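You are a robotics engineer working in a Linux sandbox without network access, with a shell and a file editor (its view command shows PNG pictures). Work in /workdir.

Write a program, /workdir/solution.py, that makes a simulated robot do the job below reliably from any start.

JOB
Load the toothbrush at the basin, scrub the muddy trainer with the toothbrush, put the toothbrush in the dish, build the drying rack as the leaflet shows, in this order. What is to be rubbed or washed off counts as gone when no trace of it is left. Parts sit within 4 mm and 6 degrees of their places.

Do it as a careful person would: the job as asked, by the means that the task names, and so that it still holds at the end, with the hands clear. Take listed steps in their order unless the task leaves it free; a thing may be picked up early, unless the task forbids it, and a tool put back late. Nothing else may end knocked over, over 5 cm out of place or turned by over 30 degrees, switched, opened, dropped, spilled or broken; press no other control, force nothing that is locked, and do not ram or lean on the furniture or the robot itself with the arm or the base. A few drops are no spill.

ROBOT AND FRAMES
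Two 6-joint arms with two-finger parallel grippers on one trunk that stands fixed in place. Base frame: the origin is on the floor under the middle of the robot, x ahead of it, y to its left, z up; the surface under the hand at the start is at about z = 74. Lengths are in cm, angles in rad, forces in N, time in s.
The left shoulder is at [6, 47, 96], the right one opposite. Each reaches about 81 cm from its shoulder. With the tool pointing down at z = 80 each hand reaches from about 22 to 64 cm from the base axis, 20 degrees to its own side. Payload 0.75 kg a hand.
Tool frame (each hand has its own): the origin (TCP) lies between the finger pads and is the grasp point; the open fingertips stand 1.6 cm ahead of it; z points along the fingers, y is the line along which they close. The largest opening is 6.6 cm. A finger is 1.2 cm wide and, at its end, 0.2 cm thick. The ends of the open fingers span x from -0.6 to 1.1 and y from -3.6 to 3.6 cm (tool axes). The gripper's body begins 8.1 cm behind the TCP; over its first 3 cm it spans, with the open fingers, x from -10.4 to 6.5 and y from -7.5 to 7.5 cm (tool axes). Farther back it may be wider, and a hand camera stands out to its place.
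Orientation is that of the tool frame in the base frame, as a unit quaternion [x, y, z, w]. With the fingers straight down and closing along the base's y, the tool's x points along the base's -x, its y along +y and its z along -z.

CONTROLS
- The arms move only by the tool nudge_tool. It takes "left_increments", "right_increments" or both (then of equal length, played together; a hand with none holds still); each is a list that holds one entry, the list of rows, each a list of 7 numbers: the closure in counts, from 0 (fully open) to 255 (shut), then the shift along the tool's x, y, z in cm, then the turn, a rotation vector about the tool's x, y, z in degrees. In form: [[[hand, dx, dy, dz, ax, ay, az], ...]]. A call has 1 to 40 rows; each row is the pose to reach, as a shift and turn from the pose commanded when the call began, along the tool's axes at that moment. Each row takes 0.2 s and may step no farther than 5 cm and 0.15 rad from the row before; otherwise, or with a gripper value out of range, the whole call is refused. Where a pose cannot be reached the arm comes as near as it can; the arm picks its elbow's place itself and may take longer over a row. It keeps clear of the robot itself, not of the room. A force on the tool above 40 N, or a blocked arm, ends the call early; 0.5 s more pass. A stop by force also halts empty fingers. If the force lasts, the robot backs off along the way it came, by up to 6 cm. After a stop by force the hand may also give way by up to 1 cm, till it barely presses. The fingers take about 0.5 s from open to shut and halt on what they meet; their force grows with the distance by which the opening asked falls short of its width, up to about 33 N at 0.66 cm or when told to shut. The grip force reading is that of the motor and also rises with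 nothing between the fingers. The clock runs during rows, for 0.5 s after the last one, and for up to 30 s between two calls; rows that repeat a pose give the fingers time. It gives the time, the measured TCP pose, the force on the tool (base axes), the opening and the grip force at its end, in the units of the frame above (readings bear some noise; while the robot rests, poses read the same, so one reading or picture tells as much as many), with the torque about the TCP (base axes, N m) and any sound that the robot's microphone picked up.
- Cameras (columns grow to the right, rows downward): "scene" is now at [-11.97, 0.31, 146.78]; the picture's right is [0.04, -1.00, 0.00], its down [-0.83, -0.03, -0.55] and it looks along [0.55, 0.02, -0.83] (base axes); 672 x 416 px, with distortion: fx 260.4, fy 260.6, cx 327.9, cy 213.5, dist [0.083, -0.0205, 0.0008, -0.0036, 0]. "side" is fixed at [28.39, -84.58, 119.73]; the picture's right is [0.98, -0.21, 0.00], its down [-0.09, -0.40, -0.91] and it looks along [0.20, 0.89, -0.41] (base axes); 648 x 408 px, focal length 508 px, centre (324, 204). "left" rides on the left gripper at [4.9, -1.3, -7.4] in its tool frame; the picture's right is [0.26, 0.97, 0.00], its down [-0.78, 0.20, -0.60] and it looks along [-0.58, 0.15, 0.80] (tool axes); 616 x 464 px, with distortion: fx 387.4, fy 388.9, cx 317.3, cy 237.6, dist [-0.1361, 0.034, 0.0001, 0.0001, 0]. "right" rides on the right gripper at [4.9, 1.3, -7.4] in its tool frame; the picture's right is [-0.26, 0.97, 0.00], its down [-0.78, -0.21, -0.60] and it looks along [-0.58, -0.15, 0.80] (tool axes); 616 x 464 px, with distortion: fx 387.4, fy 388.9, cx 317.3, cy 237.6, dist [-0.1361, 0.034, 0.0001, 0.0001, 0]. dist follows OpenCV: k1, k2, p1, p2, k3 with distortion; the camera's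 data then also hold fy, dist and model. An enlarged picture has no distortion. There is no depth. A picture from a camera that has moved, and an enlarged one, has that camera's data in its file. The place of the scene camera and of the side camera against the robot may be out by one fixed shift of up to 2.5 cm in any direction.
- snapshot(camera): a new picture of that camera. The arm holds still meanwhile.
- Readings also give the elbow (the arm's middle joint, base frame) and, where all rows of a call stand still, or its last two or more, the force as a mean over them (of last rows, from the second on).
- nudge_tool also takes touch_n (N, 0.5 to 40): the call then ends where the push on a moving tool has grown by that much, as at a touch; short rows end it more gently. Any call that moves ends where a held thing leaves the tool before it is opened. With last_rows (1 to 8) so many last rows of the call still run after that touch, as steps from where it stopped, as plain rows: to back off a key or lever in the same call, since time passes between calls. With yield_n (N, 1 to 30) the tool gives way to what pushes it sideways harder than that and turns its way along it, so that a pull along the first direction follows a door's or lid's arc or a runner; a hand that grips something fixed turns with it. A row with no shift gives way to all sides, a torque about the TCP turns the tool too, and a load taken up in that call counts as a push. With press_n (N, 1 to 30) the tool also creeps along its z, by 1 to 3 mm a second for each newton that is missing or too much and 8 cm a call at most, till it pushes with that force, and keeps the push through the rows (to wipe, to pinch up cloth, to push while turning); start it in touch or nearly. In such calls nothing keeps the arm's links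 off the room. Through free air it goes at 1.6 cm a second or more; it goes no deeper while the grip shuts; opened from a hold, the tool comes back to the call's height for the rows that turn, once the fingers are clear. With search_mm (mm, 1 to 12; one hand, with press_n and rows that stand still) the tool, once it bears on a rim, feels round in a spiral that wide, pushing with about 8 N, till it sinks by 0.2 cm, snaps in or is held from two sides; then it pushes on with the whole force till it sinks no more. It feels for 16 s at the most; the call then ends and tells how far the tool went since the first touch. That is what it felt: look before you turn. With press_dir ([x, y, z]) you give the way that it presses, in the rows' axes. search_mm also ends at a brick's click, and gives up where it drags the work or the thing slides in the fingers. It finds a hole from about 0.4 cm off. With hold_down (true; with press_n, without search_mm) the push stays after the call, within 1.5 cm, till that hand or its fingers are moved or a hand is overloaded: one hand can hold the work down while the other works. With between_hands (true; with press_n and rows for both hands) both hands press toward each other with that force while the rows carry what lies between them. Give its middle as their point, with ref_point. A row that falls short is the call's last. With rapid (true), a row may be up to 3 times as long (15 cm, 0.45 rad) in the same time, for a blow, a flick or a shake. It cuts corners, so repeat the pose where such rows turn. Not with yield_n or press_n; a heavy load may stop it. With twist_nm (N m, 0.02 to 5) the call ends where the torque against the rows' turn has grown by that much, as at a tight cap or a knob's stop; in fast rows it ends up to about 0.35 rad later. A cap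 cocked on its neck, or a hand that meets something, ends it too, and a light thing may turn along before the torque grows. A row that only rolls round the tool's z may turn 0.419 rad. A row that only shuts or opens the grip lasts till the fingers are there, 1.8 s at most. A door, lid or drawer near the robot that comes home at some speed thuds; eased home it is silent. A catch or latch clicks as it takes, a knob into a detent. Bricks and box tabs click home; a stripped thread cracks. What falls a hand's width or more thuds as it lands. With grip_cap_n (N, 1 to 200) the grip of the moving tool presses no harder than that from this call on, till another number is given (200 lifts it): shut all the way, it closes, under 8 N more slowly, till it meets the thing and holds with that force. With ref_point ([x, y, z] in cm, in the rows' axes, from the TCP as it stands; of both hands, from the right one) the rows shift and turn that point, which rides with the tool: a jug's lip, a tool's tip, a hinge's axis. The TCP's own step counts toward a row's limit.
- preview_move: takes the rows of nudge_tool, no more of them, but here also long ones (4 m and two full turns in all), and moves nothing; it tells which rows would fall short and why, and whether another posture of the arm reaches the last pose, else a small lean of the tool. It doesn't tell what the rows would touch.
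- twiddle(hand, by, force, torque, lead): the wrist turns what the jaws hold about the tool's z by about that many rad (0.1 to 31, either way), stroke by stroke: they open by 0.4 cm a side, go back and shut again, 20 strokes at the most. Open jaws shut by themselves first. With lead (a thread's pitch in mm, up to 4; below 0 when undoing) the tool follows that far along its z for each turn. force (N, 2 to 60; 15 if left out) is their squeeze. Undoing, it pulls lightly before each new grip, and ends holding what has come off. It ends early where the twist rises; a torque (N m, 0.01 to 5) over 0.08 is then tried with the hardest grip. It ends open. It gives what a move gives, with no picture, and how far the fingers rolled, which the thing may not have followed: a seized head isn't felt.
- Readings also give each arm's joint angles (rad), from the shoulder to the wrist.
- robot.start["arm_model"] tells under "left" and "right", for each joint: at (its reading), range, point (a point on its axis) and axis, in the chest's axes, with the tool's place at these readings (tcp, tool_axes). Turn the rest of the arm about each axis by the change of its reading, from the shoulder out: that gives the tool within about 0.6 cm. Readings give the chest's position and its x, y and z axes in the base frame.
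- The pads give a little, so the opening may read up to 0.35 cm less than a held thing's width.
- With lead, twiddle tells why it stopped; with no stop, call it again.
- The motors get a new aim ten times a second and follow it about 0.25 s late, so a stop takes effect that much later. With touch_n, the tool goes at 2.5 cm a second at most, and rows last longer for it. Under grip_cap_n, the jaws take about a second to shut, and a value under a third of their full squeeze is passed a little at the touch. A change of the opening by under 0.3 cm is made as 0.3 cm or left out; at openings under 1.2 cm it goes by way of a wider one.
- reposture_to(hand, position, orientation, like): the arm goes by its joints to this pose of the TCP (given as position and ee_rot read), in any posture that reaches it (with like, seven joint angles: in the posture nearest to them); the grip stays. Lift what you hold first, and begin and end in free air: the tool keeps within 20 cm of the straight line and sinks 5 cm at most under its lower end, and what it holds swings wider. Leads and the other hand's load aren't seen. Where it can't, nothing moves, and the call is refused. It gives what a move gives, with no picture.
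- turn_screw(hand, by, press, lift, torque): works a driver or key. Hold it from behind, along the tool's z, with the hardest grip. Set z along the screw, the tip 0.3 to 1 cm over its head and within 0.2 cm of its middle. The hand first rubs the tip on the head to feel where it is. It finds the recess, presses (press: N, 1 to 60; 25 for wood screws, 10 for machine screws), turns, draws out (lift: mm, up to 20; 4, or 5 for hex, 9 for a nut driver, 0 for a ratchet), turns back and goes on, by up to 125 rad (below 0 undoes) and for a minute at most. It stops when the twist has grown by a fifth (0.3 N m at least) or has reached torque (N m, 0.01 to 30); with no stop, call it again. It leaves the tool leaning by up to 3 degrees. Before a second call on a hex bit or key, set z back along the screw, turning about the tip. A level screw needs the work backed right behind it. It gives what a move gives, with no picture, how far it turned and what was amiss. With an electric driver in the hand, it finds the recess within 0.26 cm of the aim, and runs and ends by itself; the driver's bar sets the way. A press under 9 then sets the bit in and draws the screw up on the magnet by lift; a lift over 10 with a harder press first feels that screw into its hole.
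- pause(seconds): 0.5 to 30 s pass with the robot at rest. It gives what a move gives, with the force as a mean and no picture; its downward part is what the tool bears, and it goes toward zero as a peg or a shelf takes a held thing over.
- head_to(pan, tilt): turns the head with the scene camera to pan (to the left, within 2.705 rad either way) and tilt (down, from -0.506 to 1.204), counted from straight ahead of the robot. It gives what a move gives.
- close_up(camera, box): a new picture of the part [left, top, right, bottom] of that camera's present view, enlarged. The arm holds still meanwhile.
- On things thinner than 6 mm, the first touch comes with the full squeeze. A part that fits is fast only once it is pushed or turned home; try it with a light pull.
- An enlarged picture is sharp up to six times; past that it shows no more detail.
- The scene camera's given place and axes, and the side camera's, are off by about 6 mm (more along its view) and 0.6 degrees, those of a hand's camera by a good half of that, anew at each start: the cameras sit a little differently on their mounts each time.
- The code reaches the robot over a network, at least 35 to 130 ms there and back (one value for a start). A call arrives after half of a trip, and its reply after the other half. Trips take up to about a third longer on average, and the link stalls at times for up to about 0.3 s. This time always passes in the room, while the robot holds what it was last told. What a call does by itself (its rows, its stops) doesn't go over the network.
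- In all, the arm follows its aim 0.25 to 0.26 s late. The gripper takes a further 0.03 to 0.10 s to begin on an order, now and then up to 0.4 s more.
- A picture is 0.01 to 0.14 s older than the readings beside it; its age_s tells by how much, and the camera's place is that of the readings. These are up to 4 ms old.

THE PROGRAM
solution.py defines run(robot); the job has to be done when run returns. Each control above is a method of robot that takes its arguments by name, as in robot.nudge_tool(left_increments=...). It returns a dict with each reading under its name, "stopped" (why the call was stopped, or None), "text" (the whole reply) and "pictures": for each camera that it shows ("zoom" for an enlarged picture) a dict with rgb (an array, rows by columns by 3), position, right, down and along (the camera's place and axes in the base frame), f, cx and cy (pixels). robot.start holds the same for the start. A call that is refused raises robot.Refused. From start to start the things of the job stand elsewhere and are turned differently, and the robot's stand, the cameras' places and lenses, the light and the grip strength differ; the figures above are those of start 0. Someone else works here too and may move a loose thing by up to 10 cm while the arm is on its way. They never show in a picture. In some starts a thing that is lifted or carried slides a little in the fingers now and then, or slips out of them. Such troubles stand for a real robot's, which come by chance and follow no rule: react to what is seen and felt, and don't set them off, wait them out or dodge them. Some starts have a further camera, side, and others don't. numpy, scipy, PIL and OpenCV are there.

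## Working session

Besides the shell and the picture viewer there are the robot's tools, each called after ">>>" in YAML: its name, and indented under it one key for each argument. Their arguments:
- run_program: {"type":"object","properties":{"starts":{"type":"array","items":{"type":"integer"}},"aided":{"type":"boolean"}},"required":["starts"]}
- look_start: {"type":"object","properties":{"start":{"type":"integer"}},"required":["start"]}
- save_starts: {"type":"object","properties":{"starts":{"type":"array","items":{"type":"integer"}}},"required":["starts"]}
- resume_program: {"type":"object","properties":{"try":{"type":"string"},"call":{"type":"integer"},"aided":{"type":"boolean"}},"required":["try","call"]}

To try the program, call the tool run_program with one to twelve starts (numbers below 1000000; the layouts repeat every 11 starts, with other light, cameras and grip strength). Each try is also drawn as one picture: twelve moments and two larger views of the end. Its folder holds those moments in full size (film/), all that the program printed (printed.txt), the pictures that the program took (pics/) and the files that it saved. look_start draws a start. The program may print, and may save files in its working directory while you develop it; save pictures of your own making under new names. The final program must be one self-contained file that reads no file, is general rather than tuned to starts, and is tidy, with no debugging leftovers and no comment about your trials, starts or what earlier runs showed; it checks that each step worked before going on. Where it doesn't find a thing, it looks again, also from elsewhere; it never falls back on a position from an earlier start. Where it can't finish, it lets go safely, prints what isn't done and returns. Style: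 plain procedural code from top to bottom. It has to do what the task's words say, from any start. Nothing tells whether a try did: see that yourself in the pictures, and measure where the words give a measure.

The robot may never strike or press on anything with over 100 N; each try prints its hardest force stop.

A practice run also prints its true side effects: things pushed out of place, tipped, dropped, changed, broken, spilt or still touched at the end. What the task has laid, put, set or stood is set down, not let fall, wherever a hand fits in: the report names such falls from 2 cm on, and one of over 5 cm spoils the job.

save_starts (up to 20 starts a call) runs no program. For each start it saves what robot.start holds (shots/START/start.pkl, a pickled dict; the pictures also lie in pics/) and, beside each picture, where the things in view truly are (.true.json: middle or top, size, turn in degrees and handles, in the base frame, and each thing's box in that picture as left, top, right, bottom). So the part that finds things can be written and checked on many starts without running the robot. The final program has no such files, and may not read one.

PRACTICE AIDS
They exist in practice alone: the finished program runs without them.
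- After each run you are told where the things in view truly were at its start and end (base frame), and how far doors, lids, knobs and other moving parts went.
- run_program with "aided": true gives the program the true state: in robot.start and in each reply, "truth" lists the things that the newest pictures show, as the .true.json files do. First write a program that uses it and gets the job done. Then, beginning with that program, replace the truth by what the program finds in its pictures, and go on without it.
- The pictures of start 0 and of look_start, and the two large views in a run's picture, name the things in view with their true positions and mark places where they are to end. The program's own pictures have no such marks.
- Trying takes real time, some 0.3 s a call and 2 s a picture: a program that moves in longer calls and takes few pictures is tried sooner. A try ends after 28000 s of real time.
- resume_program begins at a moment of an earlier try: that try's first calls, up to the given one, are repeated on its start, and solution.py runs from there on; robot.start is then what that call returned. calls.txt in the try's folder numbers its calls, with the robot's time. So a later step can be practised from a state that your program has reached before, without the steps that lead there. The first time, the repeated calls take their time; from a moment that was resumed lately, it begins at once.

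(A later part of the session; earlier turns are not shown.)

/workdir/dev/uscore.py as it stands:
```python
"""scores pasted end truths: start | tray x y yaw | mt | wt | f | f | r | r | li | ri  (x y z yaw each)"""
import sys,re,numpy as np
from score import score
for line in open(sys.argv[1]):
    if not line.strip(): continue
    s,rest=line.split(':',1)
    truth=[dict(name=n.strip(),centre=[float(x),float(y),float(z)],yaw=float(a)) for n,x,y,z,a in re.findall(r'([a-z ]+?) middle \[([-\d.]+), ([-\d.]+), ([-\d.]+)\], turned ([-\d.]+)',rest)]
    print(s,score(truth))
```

View /tmp/toes046.png

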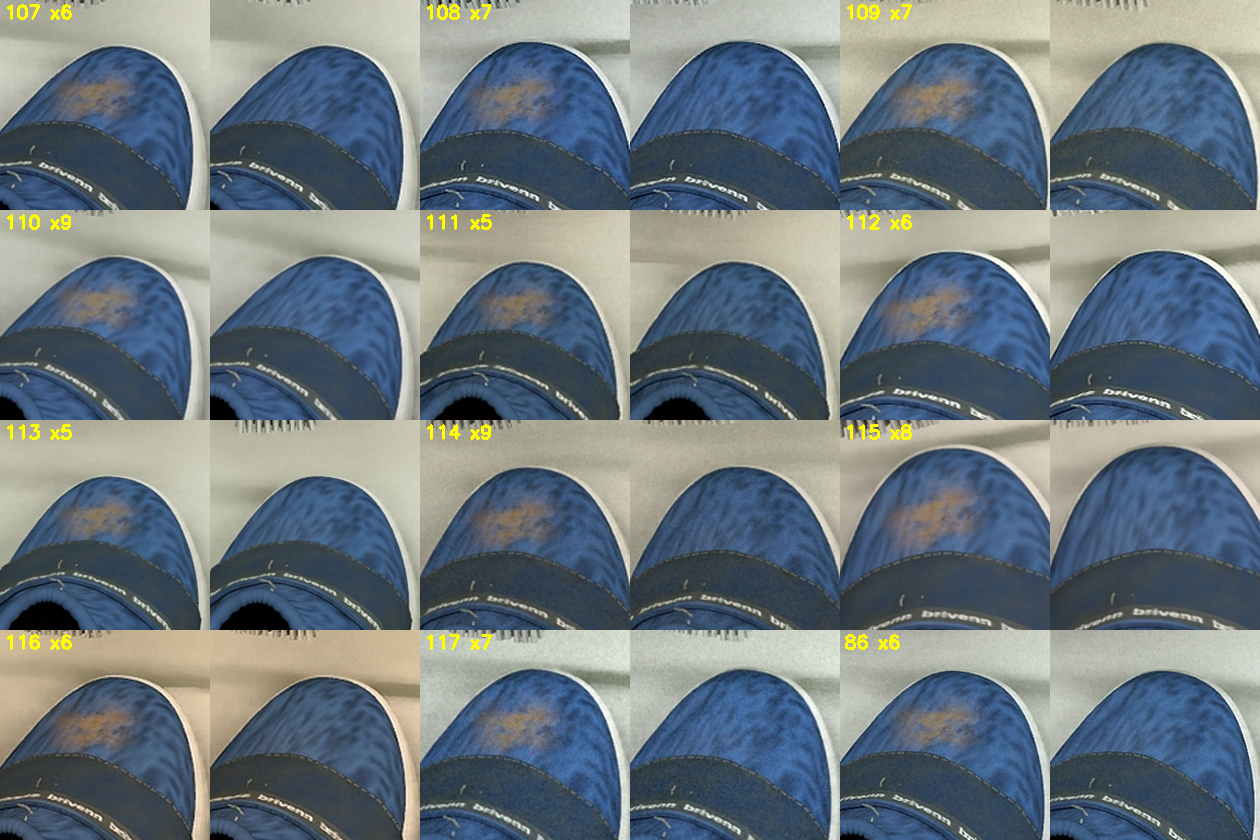

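```bash
cd /workdir/dev && python3 - <<'EOF'
names=['toothbrush','muddy trainer','rack tray','side frame','cross rail','side frame','cross rail','washed trainer','left washed insole','right washed insole','dish']
rows={
86:"30.4 50.9 74.9 -21|36.7 -6.1 80.2 -2|37.0 -0.5 75.4 -92|37.6 12.7 82.6 88|43.1 -0.8 90.2 -92|36.6 -13.6 82.6 -92|31.1 -0.3 90.2 88|37.4 5.2 80.2 -1|32.5 5.5 91.0 -2|32.2 -6.0 91.0 -2|30.5 51.0 74.8 -111",
107:"35.5 56.3 74.9 180|41.6 -1.7 80.2 0|41.8 4.0 75.4 -92|42.3 17.1 82.6 88|47.8 3.8 90.2 88|41.4 -9.2 82.6 -92|35.8 4.3 90.2 88|42.0 9.7 80.2 -2|37.2 10.0 91.0 -2|36.8 -1.7 91.0 -2|35.5 56.2 74.8 -91",
108:"30.4 51.0 74.9 -20|36.8 -6.0 80.2 -2|37.0 -0.4 75.4 -92|37.6 12.8 82.6 88|43.0 -0.7 90.2 -92|36.6 -13.6 82.6 -92|31.0 -0.3 90.2 88|37.4 5.2 80.2 -2|32.6 5.6 91.0 -2|32.1 -6.0 91.0 -2|30.5 51.0 74.8 -111",
109:"30.7 50.6 74.9 14|36.6 -6.3 80.2 3|36.3 -0.7 75.4 -87|35.5 12.4 82.6 93|42.3 -0.3 90.2 -87|37.0 -13.9 82.6 -87|30.3 -1.1 90.2 93|36.1 4.8 80.2 3|31.2 4.9 91.0 3|31.9 -6.7 91.0 3|30.5 50.5 74.8 -76",
110:"34.3 61.8 74.9 2|33.9 5.4 80.2 2|33.9 10.9 75.4 -89|33.5 24.0 82.6 91|39.9 10.9 90.2 -88|34.2 -2.3 82.6 -88|27.9 10.9 90.2 92|33.8 16.6 80.2 2|28.8 16.6 91.0 1|29.1 4.9 91.0 2|34.3 61.7 74.8 -88",
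111:"34.5 50.7 74.9 -180|40.1 -6.1 80.2 1|40.0 -0.5 75.4 -89|39.9 12.7 82.6 91|45.9 -0.5 90.2 90|40.1 -13.7 82.6 -89|34.0 -0.3 90.2 91|40.1 5.2 80.2 1|35.2 5.3 91.0 0|35.2 -6.3 91.0 0|34.8 50.7 74.8 -90",
112:"36.5 51.4 74.9 -178|42.3 -1.6 80.2 0|42.3 4.1 75.4 -90|42.2 17.3 82.6 90|48.3 4.2 90.2 90|42.4 -9.1 82.6 -90|36.3 4.0 90.2 90|42.3 9.8 80.2 1|37.5 10.0 91.0 0|37.5 -1.7 91.0 0|36.4 51.3 74.8 -89",
113:"36.0 53.7 74.9 6|43.1 -1.4 80.2 0|43.0 4.3 75.4 -90|43.0 17.5 82.6 90|48.9 4.3 90.2 90|43.0 -8.9 82.6 -90|37.0 4.5 90.2 90|43.1 10.1 80.2 0|37.9 10.2 91.0 0|38.2 -1.5 91.0 0|35.9 53.8 74.8 -79",
114:"30.2 61.5 74.9 173|35.7 -0.4 80.2 2|35.6 5.3 75.4 -89|35.3 18.4 82.7 91|29.6 5.4 90.2 91|35.8 -7.9 82.6 -89|41.5 5.2 90.2 -89|35.6 10.8 80.2 1|30.7 10.9 91.0 1|30.8 -0.6 91.0 2|30.3 61.6 74.8 -97",
115:"31.4 37.5 74.9 0|35.4 -16.4 80.2 3|35.2 -10.9 75.4 -87|34.6 2.3 82.6 93|41.2 -10.6 90.2 -87|35.9 -24.1 82.6 -87|29.2 -11.3 90.2 93|35.1 -5.3 80.2 2|30.2 -5.1 91.0 2|30.7 -16.9 91.0 3|31.5 37.5 74.8 -90",
116:"35.4 55.0 74.9 173|39.7 0.6 80.2 2|39.5 6.2 75.4 -88|39.1 19.4 82.6 92|45.5 6.4 90.2 -88|39.8 -7.0 82.6 -88|33.5 6.1 90.2 91|39.5 11.9 80.2 2|34.6 11.9 91.0 1|34.9 0.3 91.0 2|35.5 55.1 74.8 -97",
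117:"31.3 47.3 74.9 3|34.7 -5.5 80.2 -1|34.7 0.0 75.4 -91|35.0 13.2 82.6 89|40.7 0.0 90.2 -91|34.4 -13.2 82.6 -91|28.8 0.2 90.2 89|34.9 5.8 80.2 0|30.2 6.0 91.0 -1|29.9 -5.7 91.0 -1|31.3 47.2 74.8 -93"}
with open('/tmp/e046.txt','w') as f:
    for s,r in rows.items():
        f.write('%d: '%s+'; '.join('%s middle [%s, %s, %s], turned %s'%(n,*p.split()) for n,p in zip(names,r.split('|')))+'\n')
EOF
python3 uscore.py /tmp/e046.txt; cat score.py | head -30
cd /workdir; grep -nE "open\(|pickle|imwrite|note\(|Spy|truth|start [0-9]|TODO|debug" solution.py; grep -nE "^(import|from) " solution.py; grep -n "print(" solution.py
```

```text
86 worst 0.26 n=9 mt(-0.1 -0.0 +0) wt(+0.2 +0.1 +1) sf(+0.1 +0.0 +0) sf(+0.1 +0.1 +0) cr(+0.1 -0.1 +0) cr(+0.1 -0.0 +0) li(+0.1 +0.0 +0) ri(+0.2 +0.1 +0) brush 0.1 z74.9
107 worst 0.11 n=9 mt(-0.0 -0.1 +2) wt(+0.0 +0.1 +0) sf(+0.1 -0.1 +0) sf(+0.1 -0.0 +0) cr(+0.0 +0.0 +0) cr(-0.0 +0.1 +0) li(-0.0 +0.0 +0) ri(-0.0 -0.0 +0) brush 0.1 z74.9
108 worst 0.19 n=9 mt(+0.0 -0.0 +0) wt(+0.2 +0.0 +0) sf(+0.1 +0.0 +0) sf(+0.1 -0.0 +0) cr(+0.0 -0.1 +0) cr(+0.0 -0.1 +0) li(+0.2 +0.0 +0) ri(+0.1 +0.0 +0) brush 0.1 z74.9
109 worst 0.15 n=9 mt(-0.0 -0.0 +0) wt(+0.1 -0.1 +0) sf(-0.1 -0.1 +0) sf(-0.1 -0.0 +0) cr(+0.0 +0.1 +0) cr(-0.0 -0.1 +0) li(+0.0 +0.1 +0) ri(+0.1 +0.1 +0) brush 0.2 z74.9
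110 worst 0.18 n=9 mt(-0.1 +0.1 +0) wt(+0.1 +0.1 +0) sf(-0.1 -0.1 -1) sf(-0.0 -0.0 +0) cr(-0.0 -0.2 +0) cr(+0.0 +0.2 +0) li(-0.1 +0.0 -1) ri(-0.2 -0.1 +0) brush 0.1 z74.9
111 worst 0.25 n=9 mt(+0.1 -0.0 +1) wt(+0.1 +0.1 +1) sf(+0.0 +0.0 +1) sf(-0.0 -0.0 +1) cr(-0.1 -0.0 +0) cr(+0.0 +0.3 +1) li(+0.0 +0.0 +0) ri(-0.0 +0.1 +0) brush 0.3 z74.9
112 worst 0.12 n=9 mt(-0.0 -0.1 +0) wt(+0.0 +0.1 +1) sf(+0.0 +0.0 +0) sf(+0.0 -0.0 +0) cr(+0.0 +0.1 +0) cr(-0.0 -0.1 +0) li(+0.0 +0.1 +0) ri(-0.0 +0.1 +0) brush 0.1 z74.9
113 worst 0.31 n=9 mt(+0.1 -0.1 +0) wt(+0.1 +0.2 +0) sf(+0.0 +0.0 +0) sf(+0.0 +0.0 +0) cr(-0.1 +0.0 +0) cr(+0.0 +0.2 +0) li(-0.3 +0.1 +0) ri(+0.0 +0.0 +0) brush 0.1 z74.9
114 worst 0.24 n=9 mt(-0.0 -0.1 +1) wt(+0.1 -0.1 +0) sf(-0.1 -0.1 +0) sf(-0.1 -0.0 +0) cr(+0.0 +0.2 +0) cr(-0.1 -0.2 +0) li(+0.0 -0.1 +0) ri(-0.1 +0.0 +1) brush 0.1 z74.9
115 worst 0.24 n=9 mt(-0.1 +0.1 +0) wt(+0.2 -0.0 -1) sf(+0.0 +0.0 +0) sf(+0.0 -0.0 +0) cr(+0.0 +0.0 +0) cr(-0.0 -0.1 +0) li(+0.1 +0.2 -1) ri(+0.0 +0.0 +0) brush 0.1 z74.9
116 worst 0.18 n=9 mt(+0.1 -0.0 +0) wt(+0.2 +0.1 +0) sf(-0.0 +0.0 +0) sf(-0.0 -0.0 +0) cr(+0.0 +0.0 +0) cr(-0.0 +0.1 -1) li(+0.1 +0.0 -1) ri(+0.0 +0.0 +0) brush 0.1 z74.9
117 worst 0.22 n=9 mt(+0.1 +0.1 +0) wt(+0.1 +0.2 +1) sf(-0.0 +0.0 +0) sf(-0.0 -0.0 +0) cr(-0.0 +0.1 +0) cr(+0.1 +0.1 +0) li(+0.2 +0.1 +0) ri(+0.1 +0.0 +0) brush 0.1 z74.9
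import pickle,sys,glob,numpy as np
np.set_printoptions(precision=2,suppress=True,linewidth=200)
def score(truth):
    T={}
    for t in truth:
        if 'centre' in t: T.setdefault(t['name'],[]).append(t)
    tr=T['rack tray'][0]; fr=sorted(T.get('side frame',[]),key=lambda t:t['centre'][1])
    a=np.radians(tr['yaw']+90)
    if len(fr)==2 and fr[0]['centre'][2]>82 and fr[1]['centre'][2]>82:
        d=np.subtract(fr[1]['centre'],fr[0]['centre']); a=np.clip(np.arctan2(-d[0],d[1]),a-.009,a+.009)
    R=np.array([[np.cos(a),-np.sin(a),0],[np.sin(a),np.cos(a),0],[0,0,1]]); o=np.r_[tr['centre'][:2],74]
    goals={'muddy trainer':[(0,-5.6,6.17)],'washed trainer':[(0,5.6,6.17)],'side frame':[(0,13.2,8.62),(0,-13.2,8.62)],'cross rail':[(6,0,16.2),(-6,0,16.2)],'left washed insole':[(-4.8,5.82,17)],'right washed insole':[(-4.8,-5.82,17)]}
    out=[];worst=0
    for n,g in goals.items():
        for t in T.get(n,[]):
            e=min((R.T@(t['centre']-o)-x for x in g),key=np.linalg.norm); worst=max(worst,np.linalg.norm(e))
            out.append('%s(%+.1f %+.1f %+d)'%(n[0]+n.split()[-1][0],e[0],e[1],round((t['yaw']-np.degrees(a)+45)%90-45)))
    if 'toothbrush' in T and 'dish' in T:
        b=T['toothbrush'][0]; d=[x for x in T['dish']][0]; out.append('brush %.1f z%.1f'%(np.hypot(*np.subtract(b['centre'],d['centre'])[:2]),b['centre'][2]))
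    return 'worst %.2f n=%d '%(worst,len(out))+' '.join(out)
if __name__=='__main__':
  for d in sorted(glob.glob('/workdir/runs/%s*'%sys.argv[1])):
    try: log=pickle.load(open(d+'/log.pkl','rb')); print(d[14:],score([r for n,k,r in log if n=='snapshot' and k['camera']=='scene'][-1]['truth']))
    except Exception as e: print(d,repr(e))
6:import contextlib
7:import itertools
9:import cv2
10:import numpy as np
11:from scipy import ndimage
12:from scipy.spatial import ConvexHull, cKDTree
13:from scipy.spatial.transform import Rotation
1935:            print('Trying again:', trouble)
1981:        print('Giving up:', trouble)
1984:    print('Not done: ' + ', '.join(undone) if undone else 'All done.')
```

View /workdir/runs/046_start114/film.png

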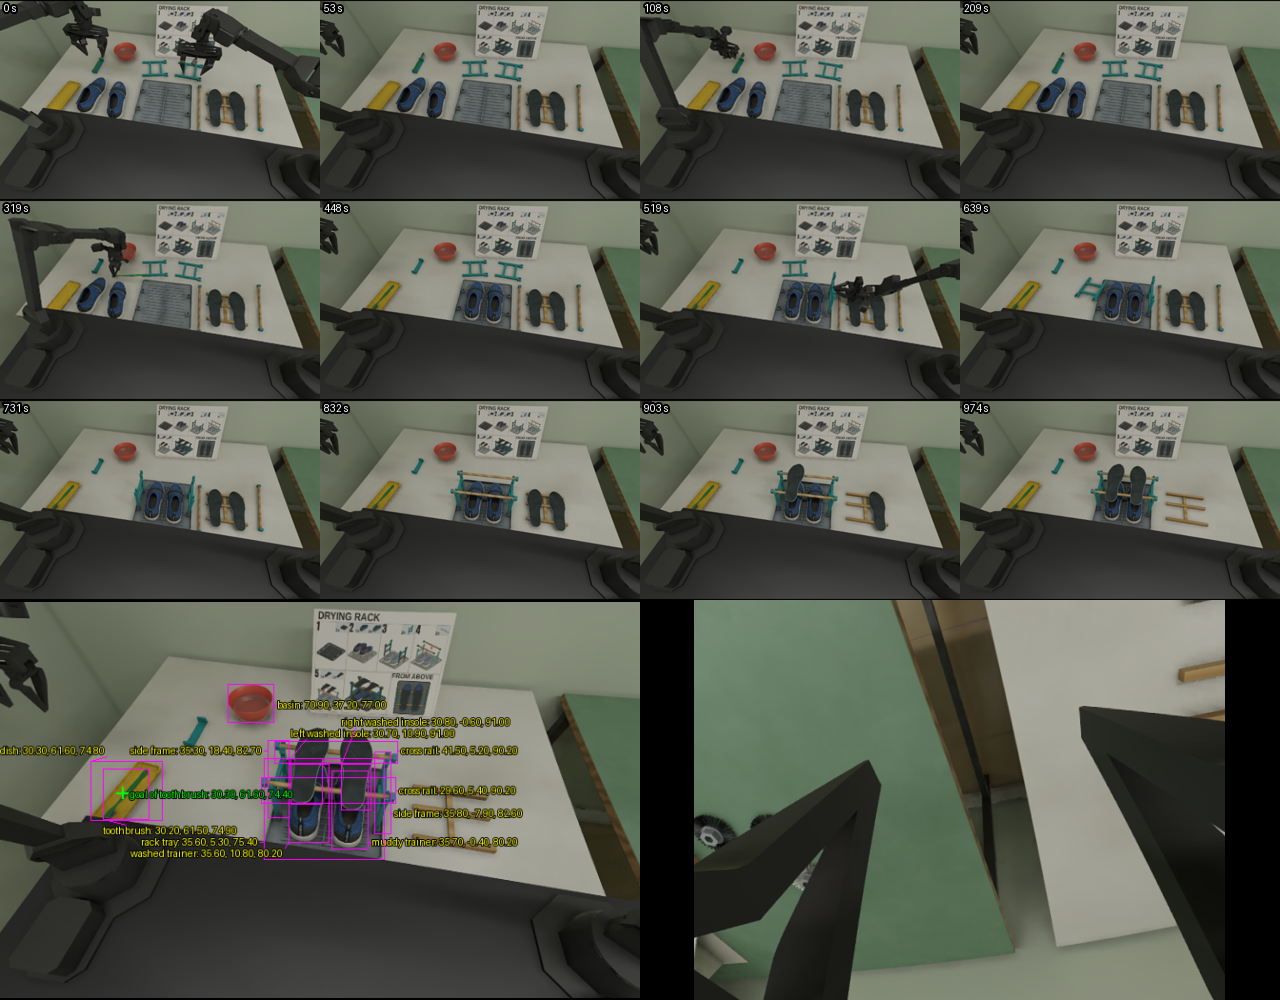

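```bash
cd /workdir && grep -n "slipped out" -B12 solution.py | sed -n 1,40p; head -c 600 runs/046_start114/calls.txt; echo; python3 - <<'EOF'
import glob,collections,re
c=collections.Counter(); n=0
for d in sorted(glob.glob('/workdir/runs/04[2-6]_*')+glob.glob('/workdir/runs/03[4689]_*')):
    n+=1; t=open(d+'/printed.txt').read()
    s=re.findall(r'the ([a-z0-9 ]+) has slipped',t)
    if s: print(d[14:],'layout',int(d.split('start')[1])%11,s)
print(n,'tries')
EOF
```

```text
600-        step = gap(poses[-1], chain(hand, order)[0])
601-        count = int(max(length(step[:3]) / 4.2, length(step[3:]) / 0.13)) + 1
602-        for q in np.linspace(steps[-1], order, count + 1)[1:]:
603-            steps.append(q)
604-            poses.append(chain(hand, q)[0])
605-    arm['parked'] = False
606-    for first in range(0, len(poses) - 1, 40):
607-        local = [inverse(poses[first]) @ T for T in poses[first + 1:first + 41]]
608-        rows = [[closure(arm['opening']), *T[:3, 3].tolist(), *(turn_of(T[:3, :3]) / DEG).tolist()] for T in local]
609-        reply = take_readings(world, world['robot'].nudge_tool(**{hand + '_increments': [rows]}, **options))
610-        arm['order'] = arm['q'] + sag(arm['q']) if reply['stopped'] else steps[first + len(rows)]
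611-        if arm['held'] and arm['width'] < 0.4 * arm['held_width']:
612:            raise Mishap('the %s has slipped out of the fingers' % release(arm)['name'])
1 4.3 s reposture_to
2 6.9 s reposture_to
3 7.0 s snapshot
4 7.1 s snapshot
5 7.3 s snapshot
6 9.2 s close_up
7 9.3 s close_up
8 9.5 s close_up
9 9.6 s close_up
10 9.7 s close_up
11 9.8 s close_up
12 10.0 s close_up
13 10.1 s close_up
14 10.2 s close_up
15 10.3 s close_up
16 10.5 s close_up
17 10.6 s close_up
18 13.3 s close_up
19 13.5 s close_up
20 17.1 s reposture_to
21 17.3 s snapshot
22 20.0 s reposture_to
23 20.1 s snapshot
24 23.1 s reposture_to
25 23.2 s snapshot
26 25.7 s reposture_to
27 25.8 s snapshot
28 27.8 s reposture_to
29 27.9 s snapshot
30 30.0 s reposture_to
31 30.1 s snapshot
034_start31 layout 9 ['frame2']
034_start34 layout 1 ['right trainer']
034_start37 layout 4 ['rail2']
038_start58 layout 3 ['right trainer', 'frame2']
038_start59 layout 4 ['right trainer', 'frame1', 'frame1']
038_start60 layout 5 ['frame2']
039_start62 layout 7 ['frame1']
039_start71 layout 5 ['right trainer', 'left trainer']
042_start75 layout 9 ['right trainer']
042_start77 layout 0 ['frame2']
042_start81 layout 4 ['left insole', 'right insole']
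044_start94 layout 6 ['rail1']
045_start101 layout 2 ['left trainer']
045_start86 layout 9 ['right trainer', 'frame1', 'frame1']
046_start107 layout 8 ['frame1']
046_start110 layout 0 ['frame1']
046_start114 layout 4 ['frame1', 'frame1']
046_start86 layout 9 ['frame2']
96 tries
```

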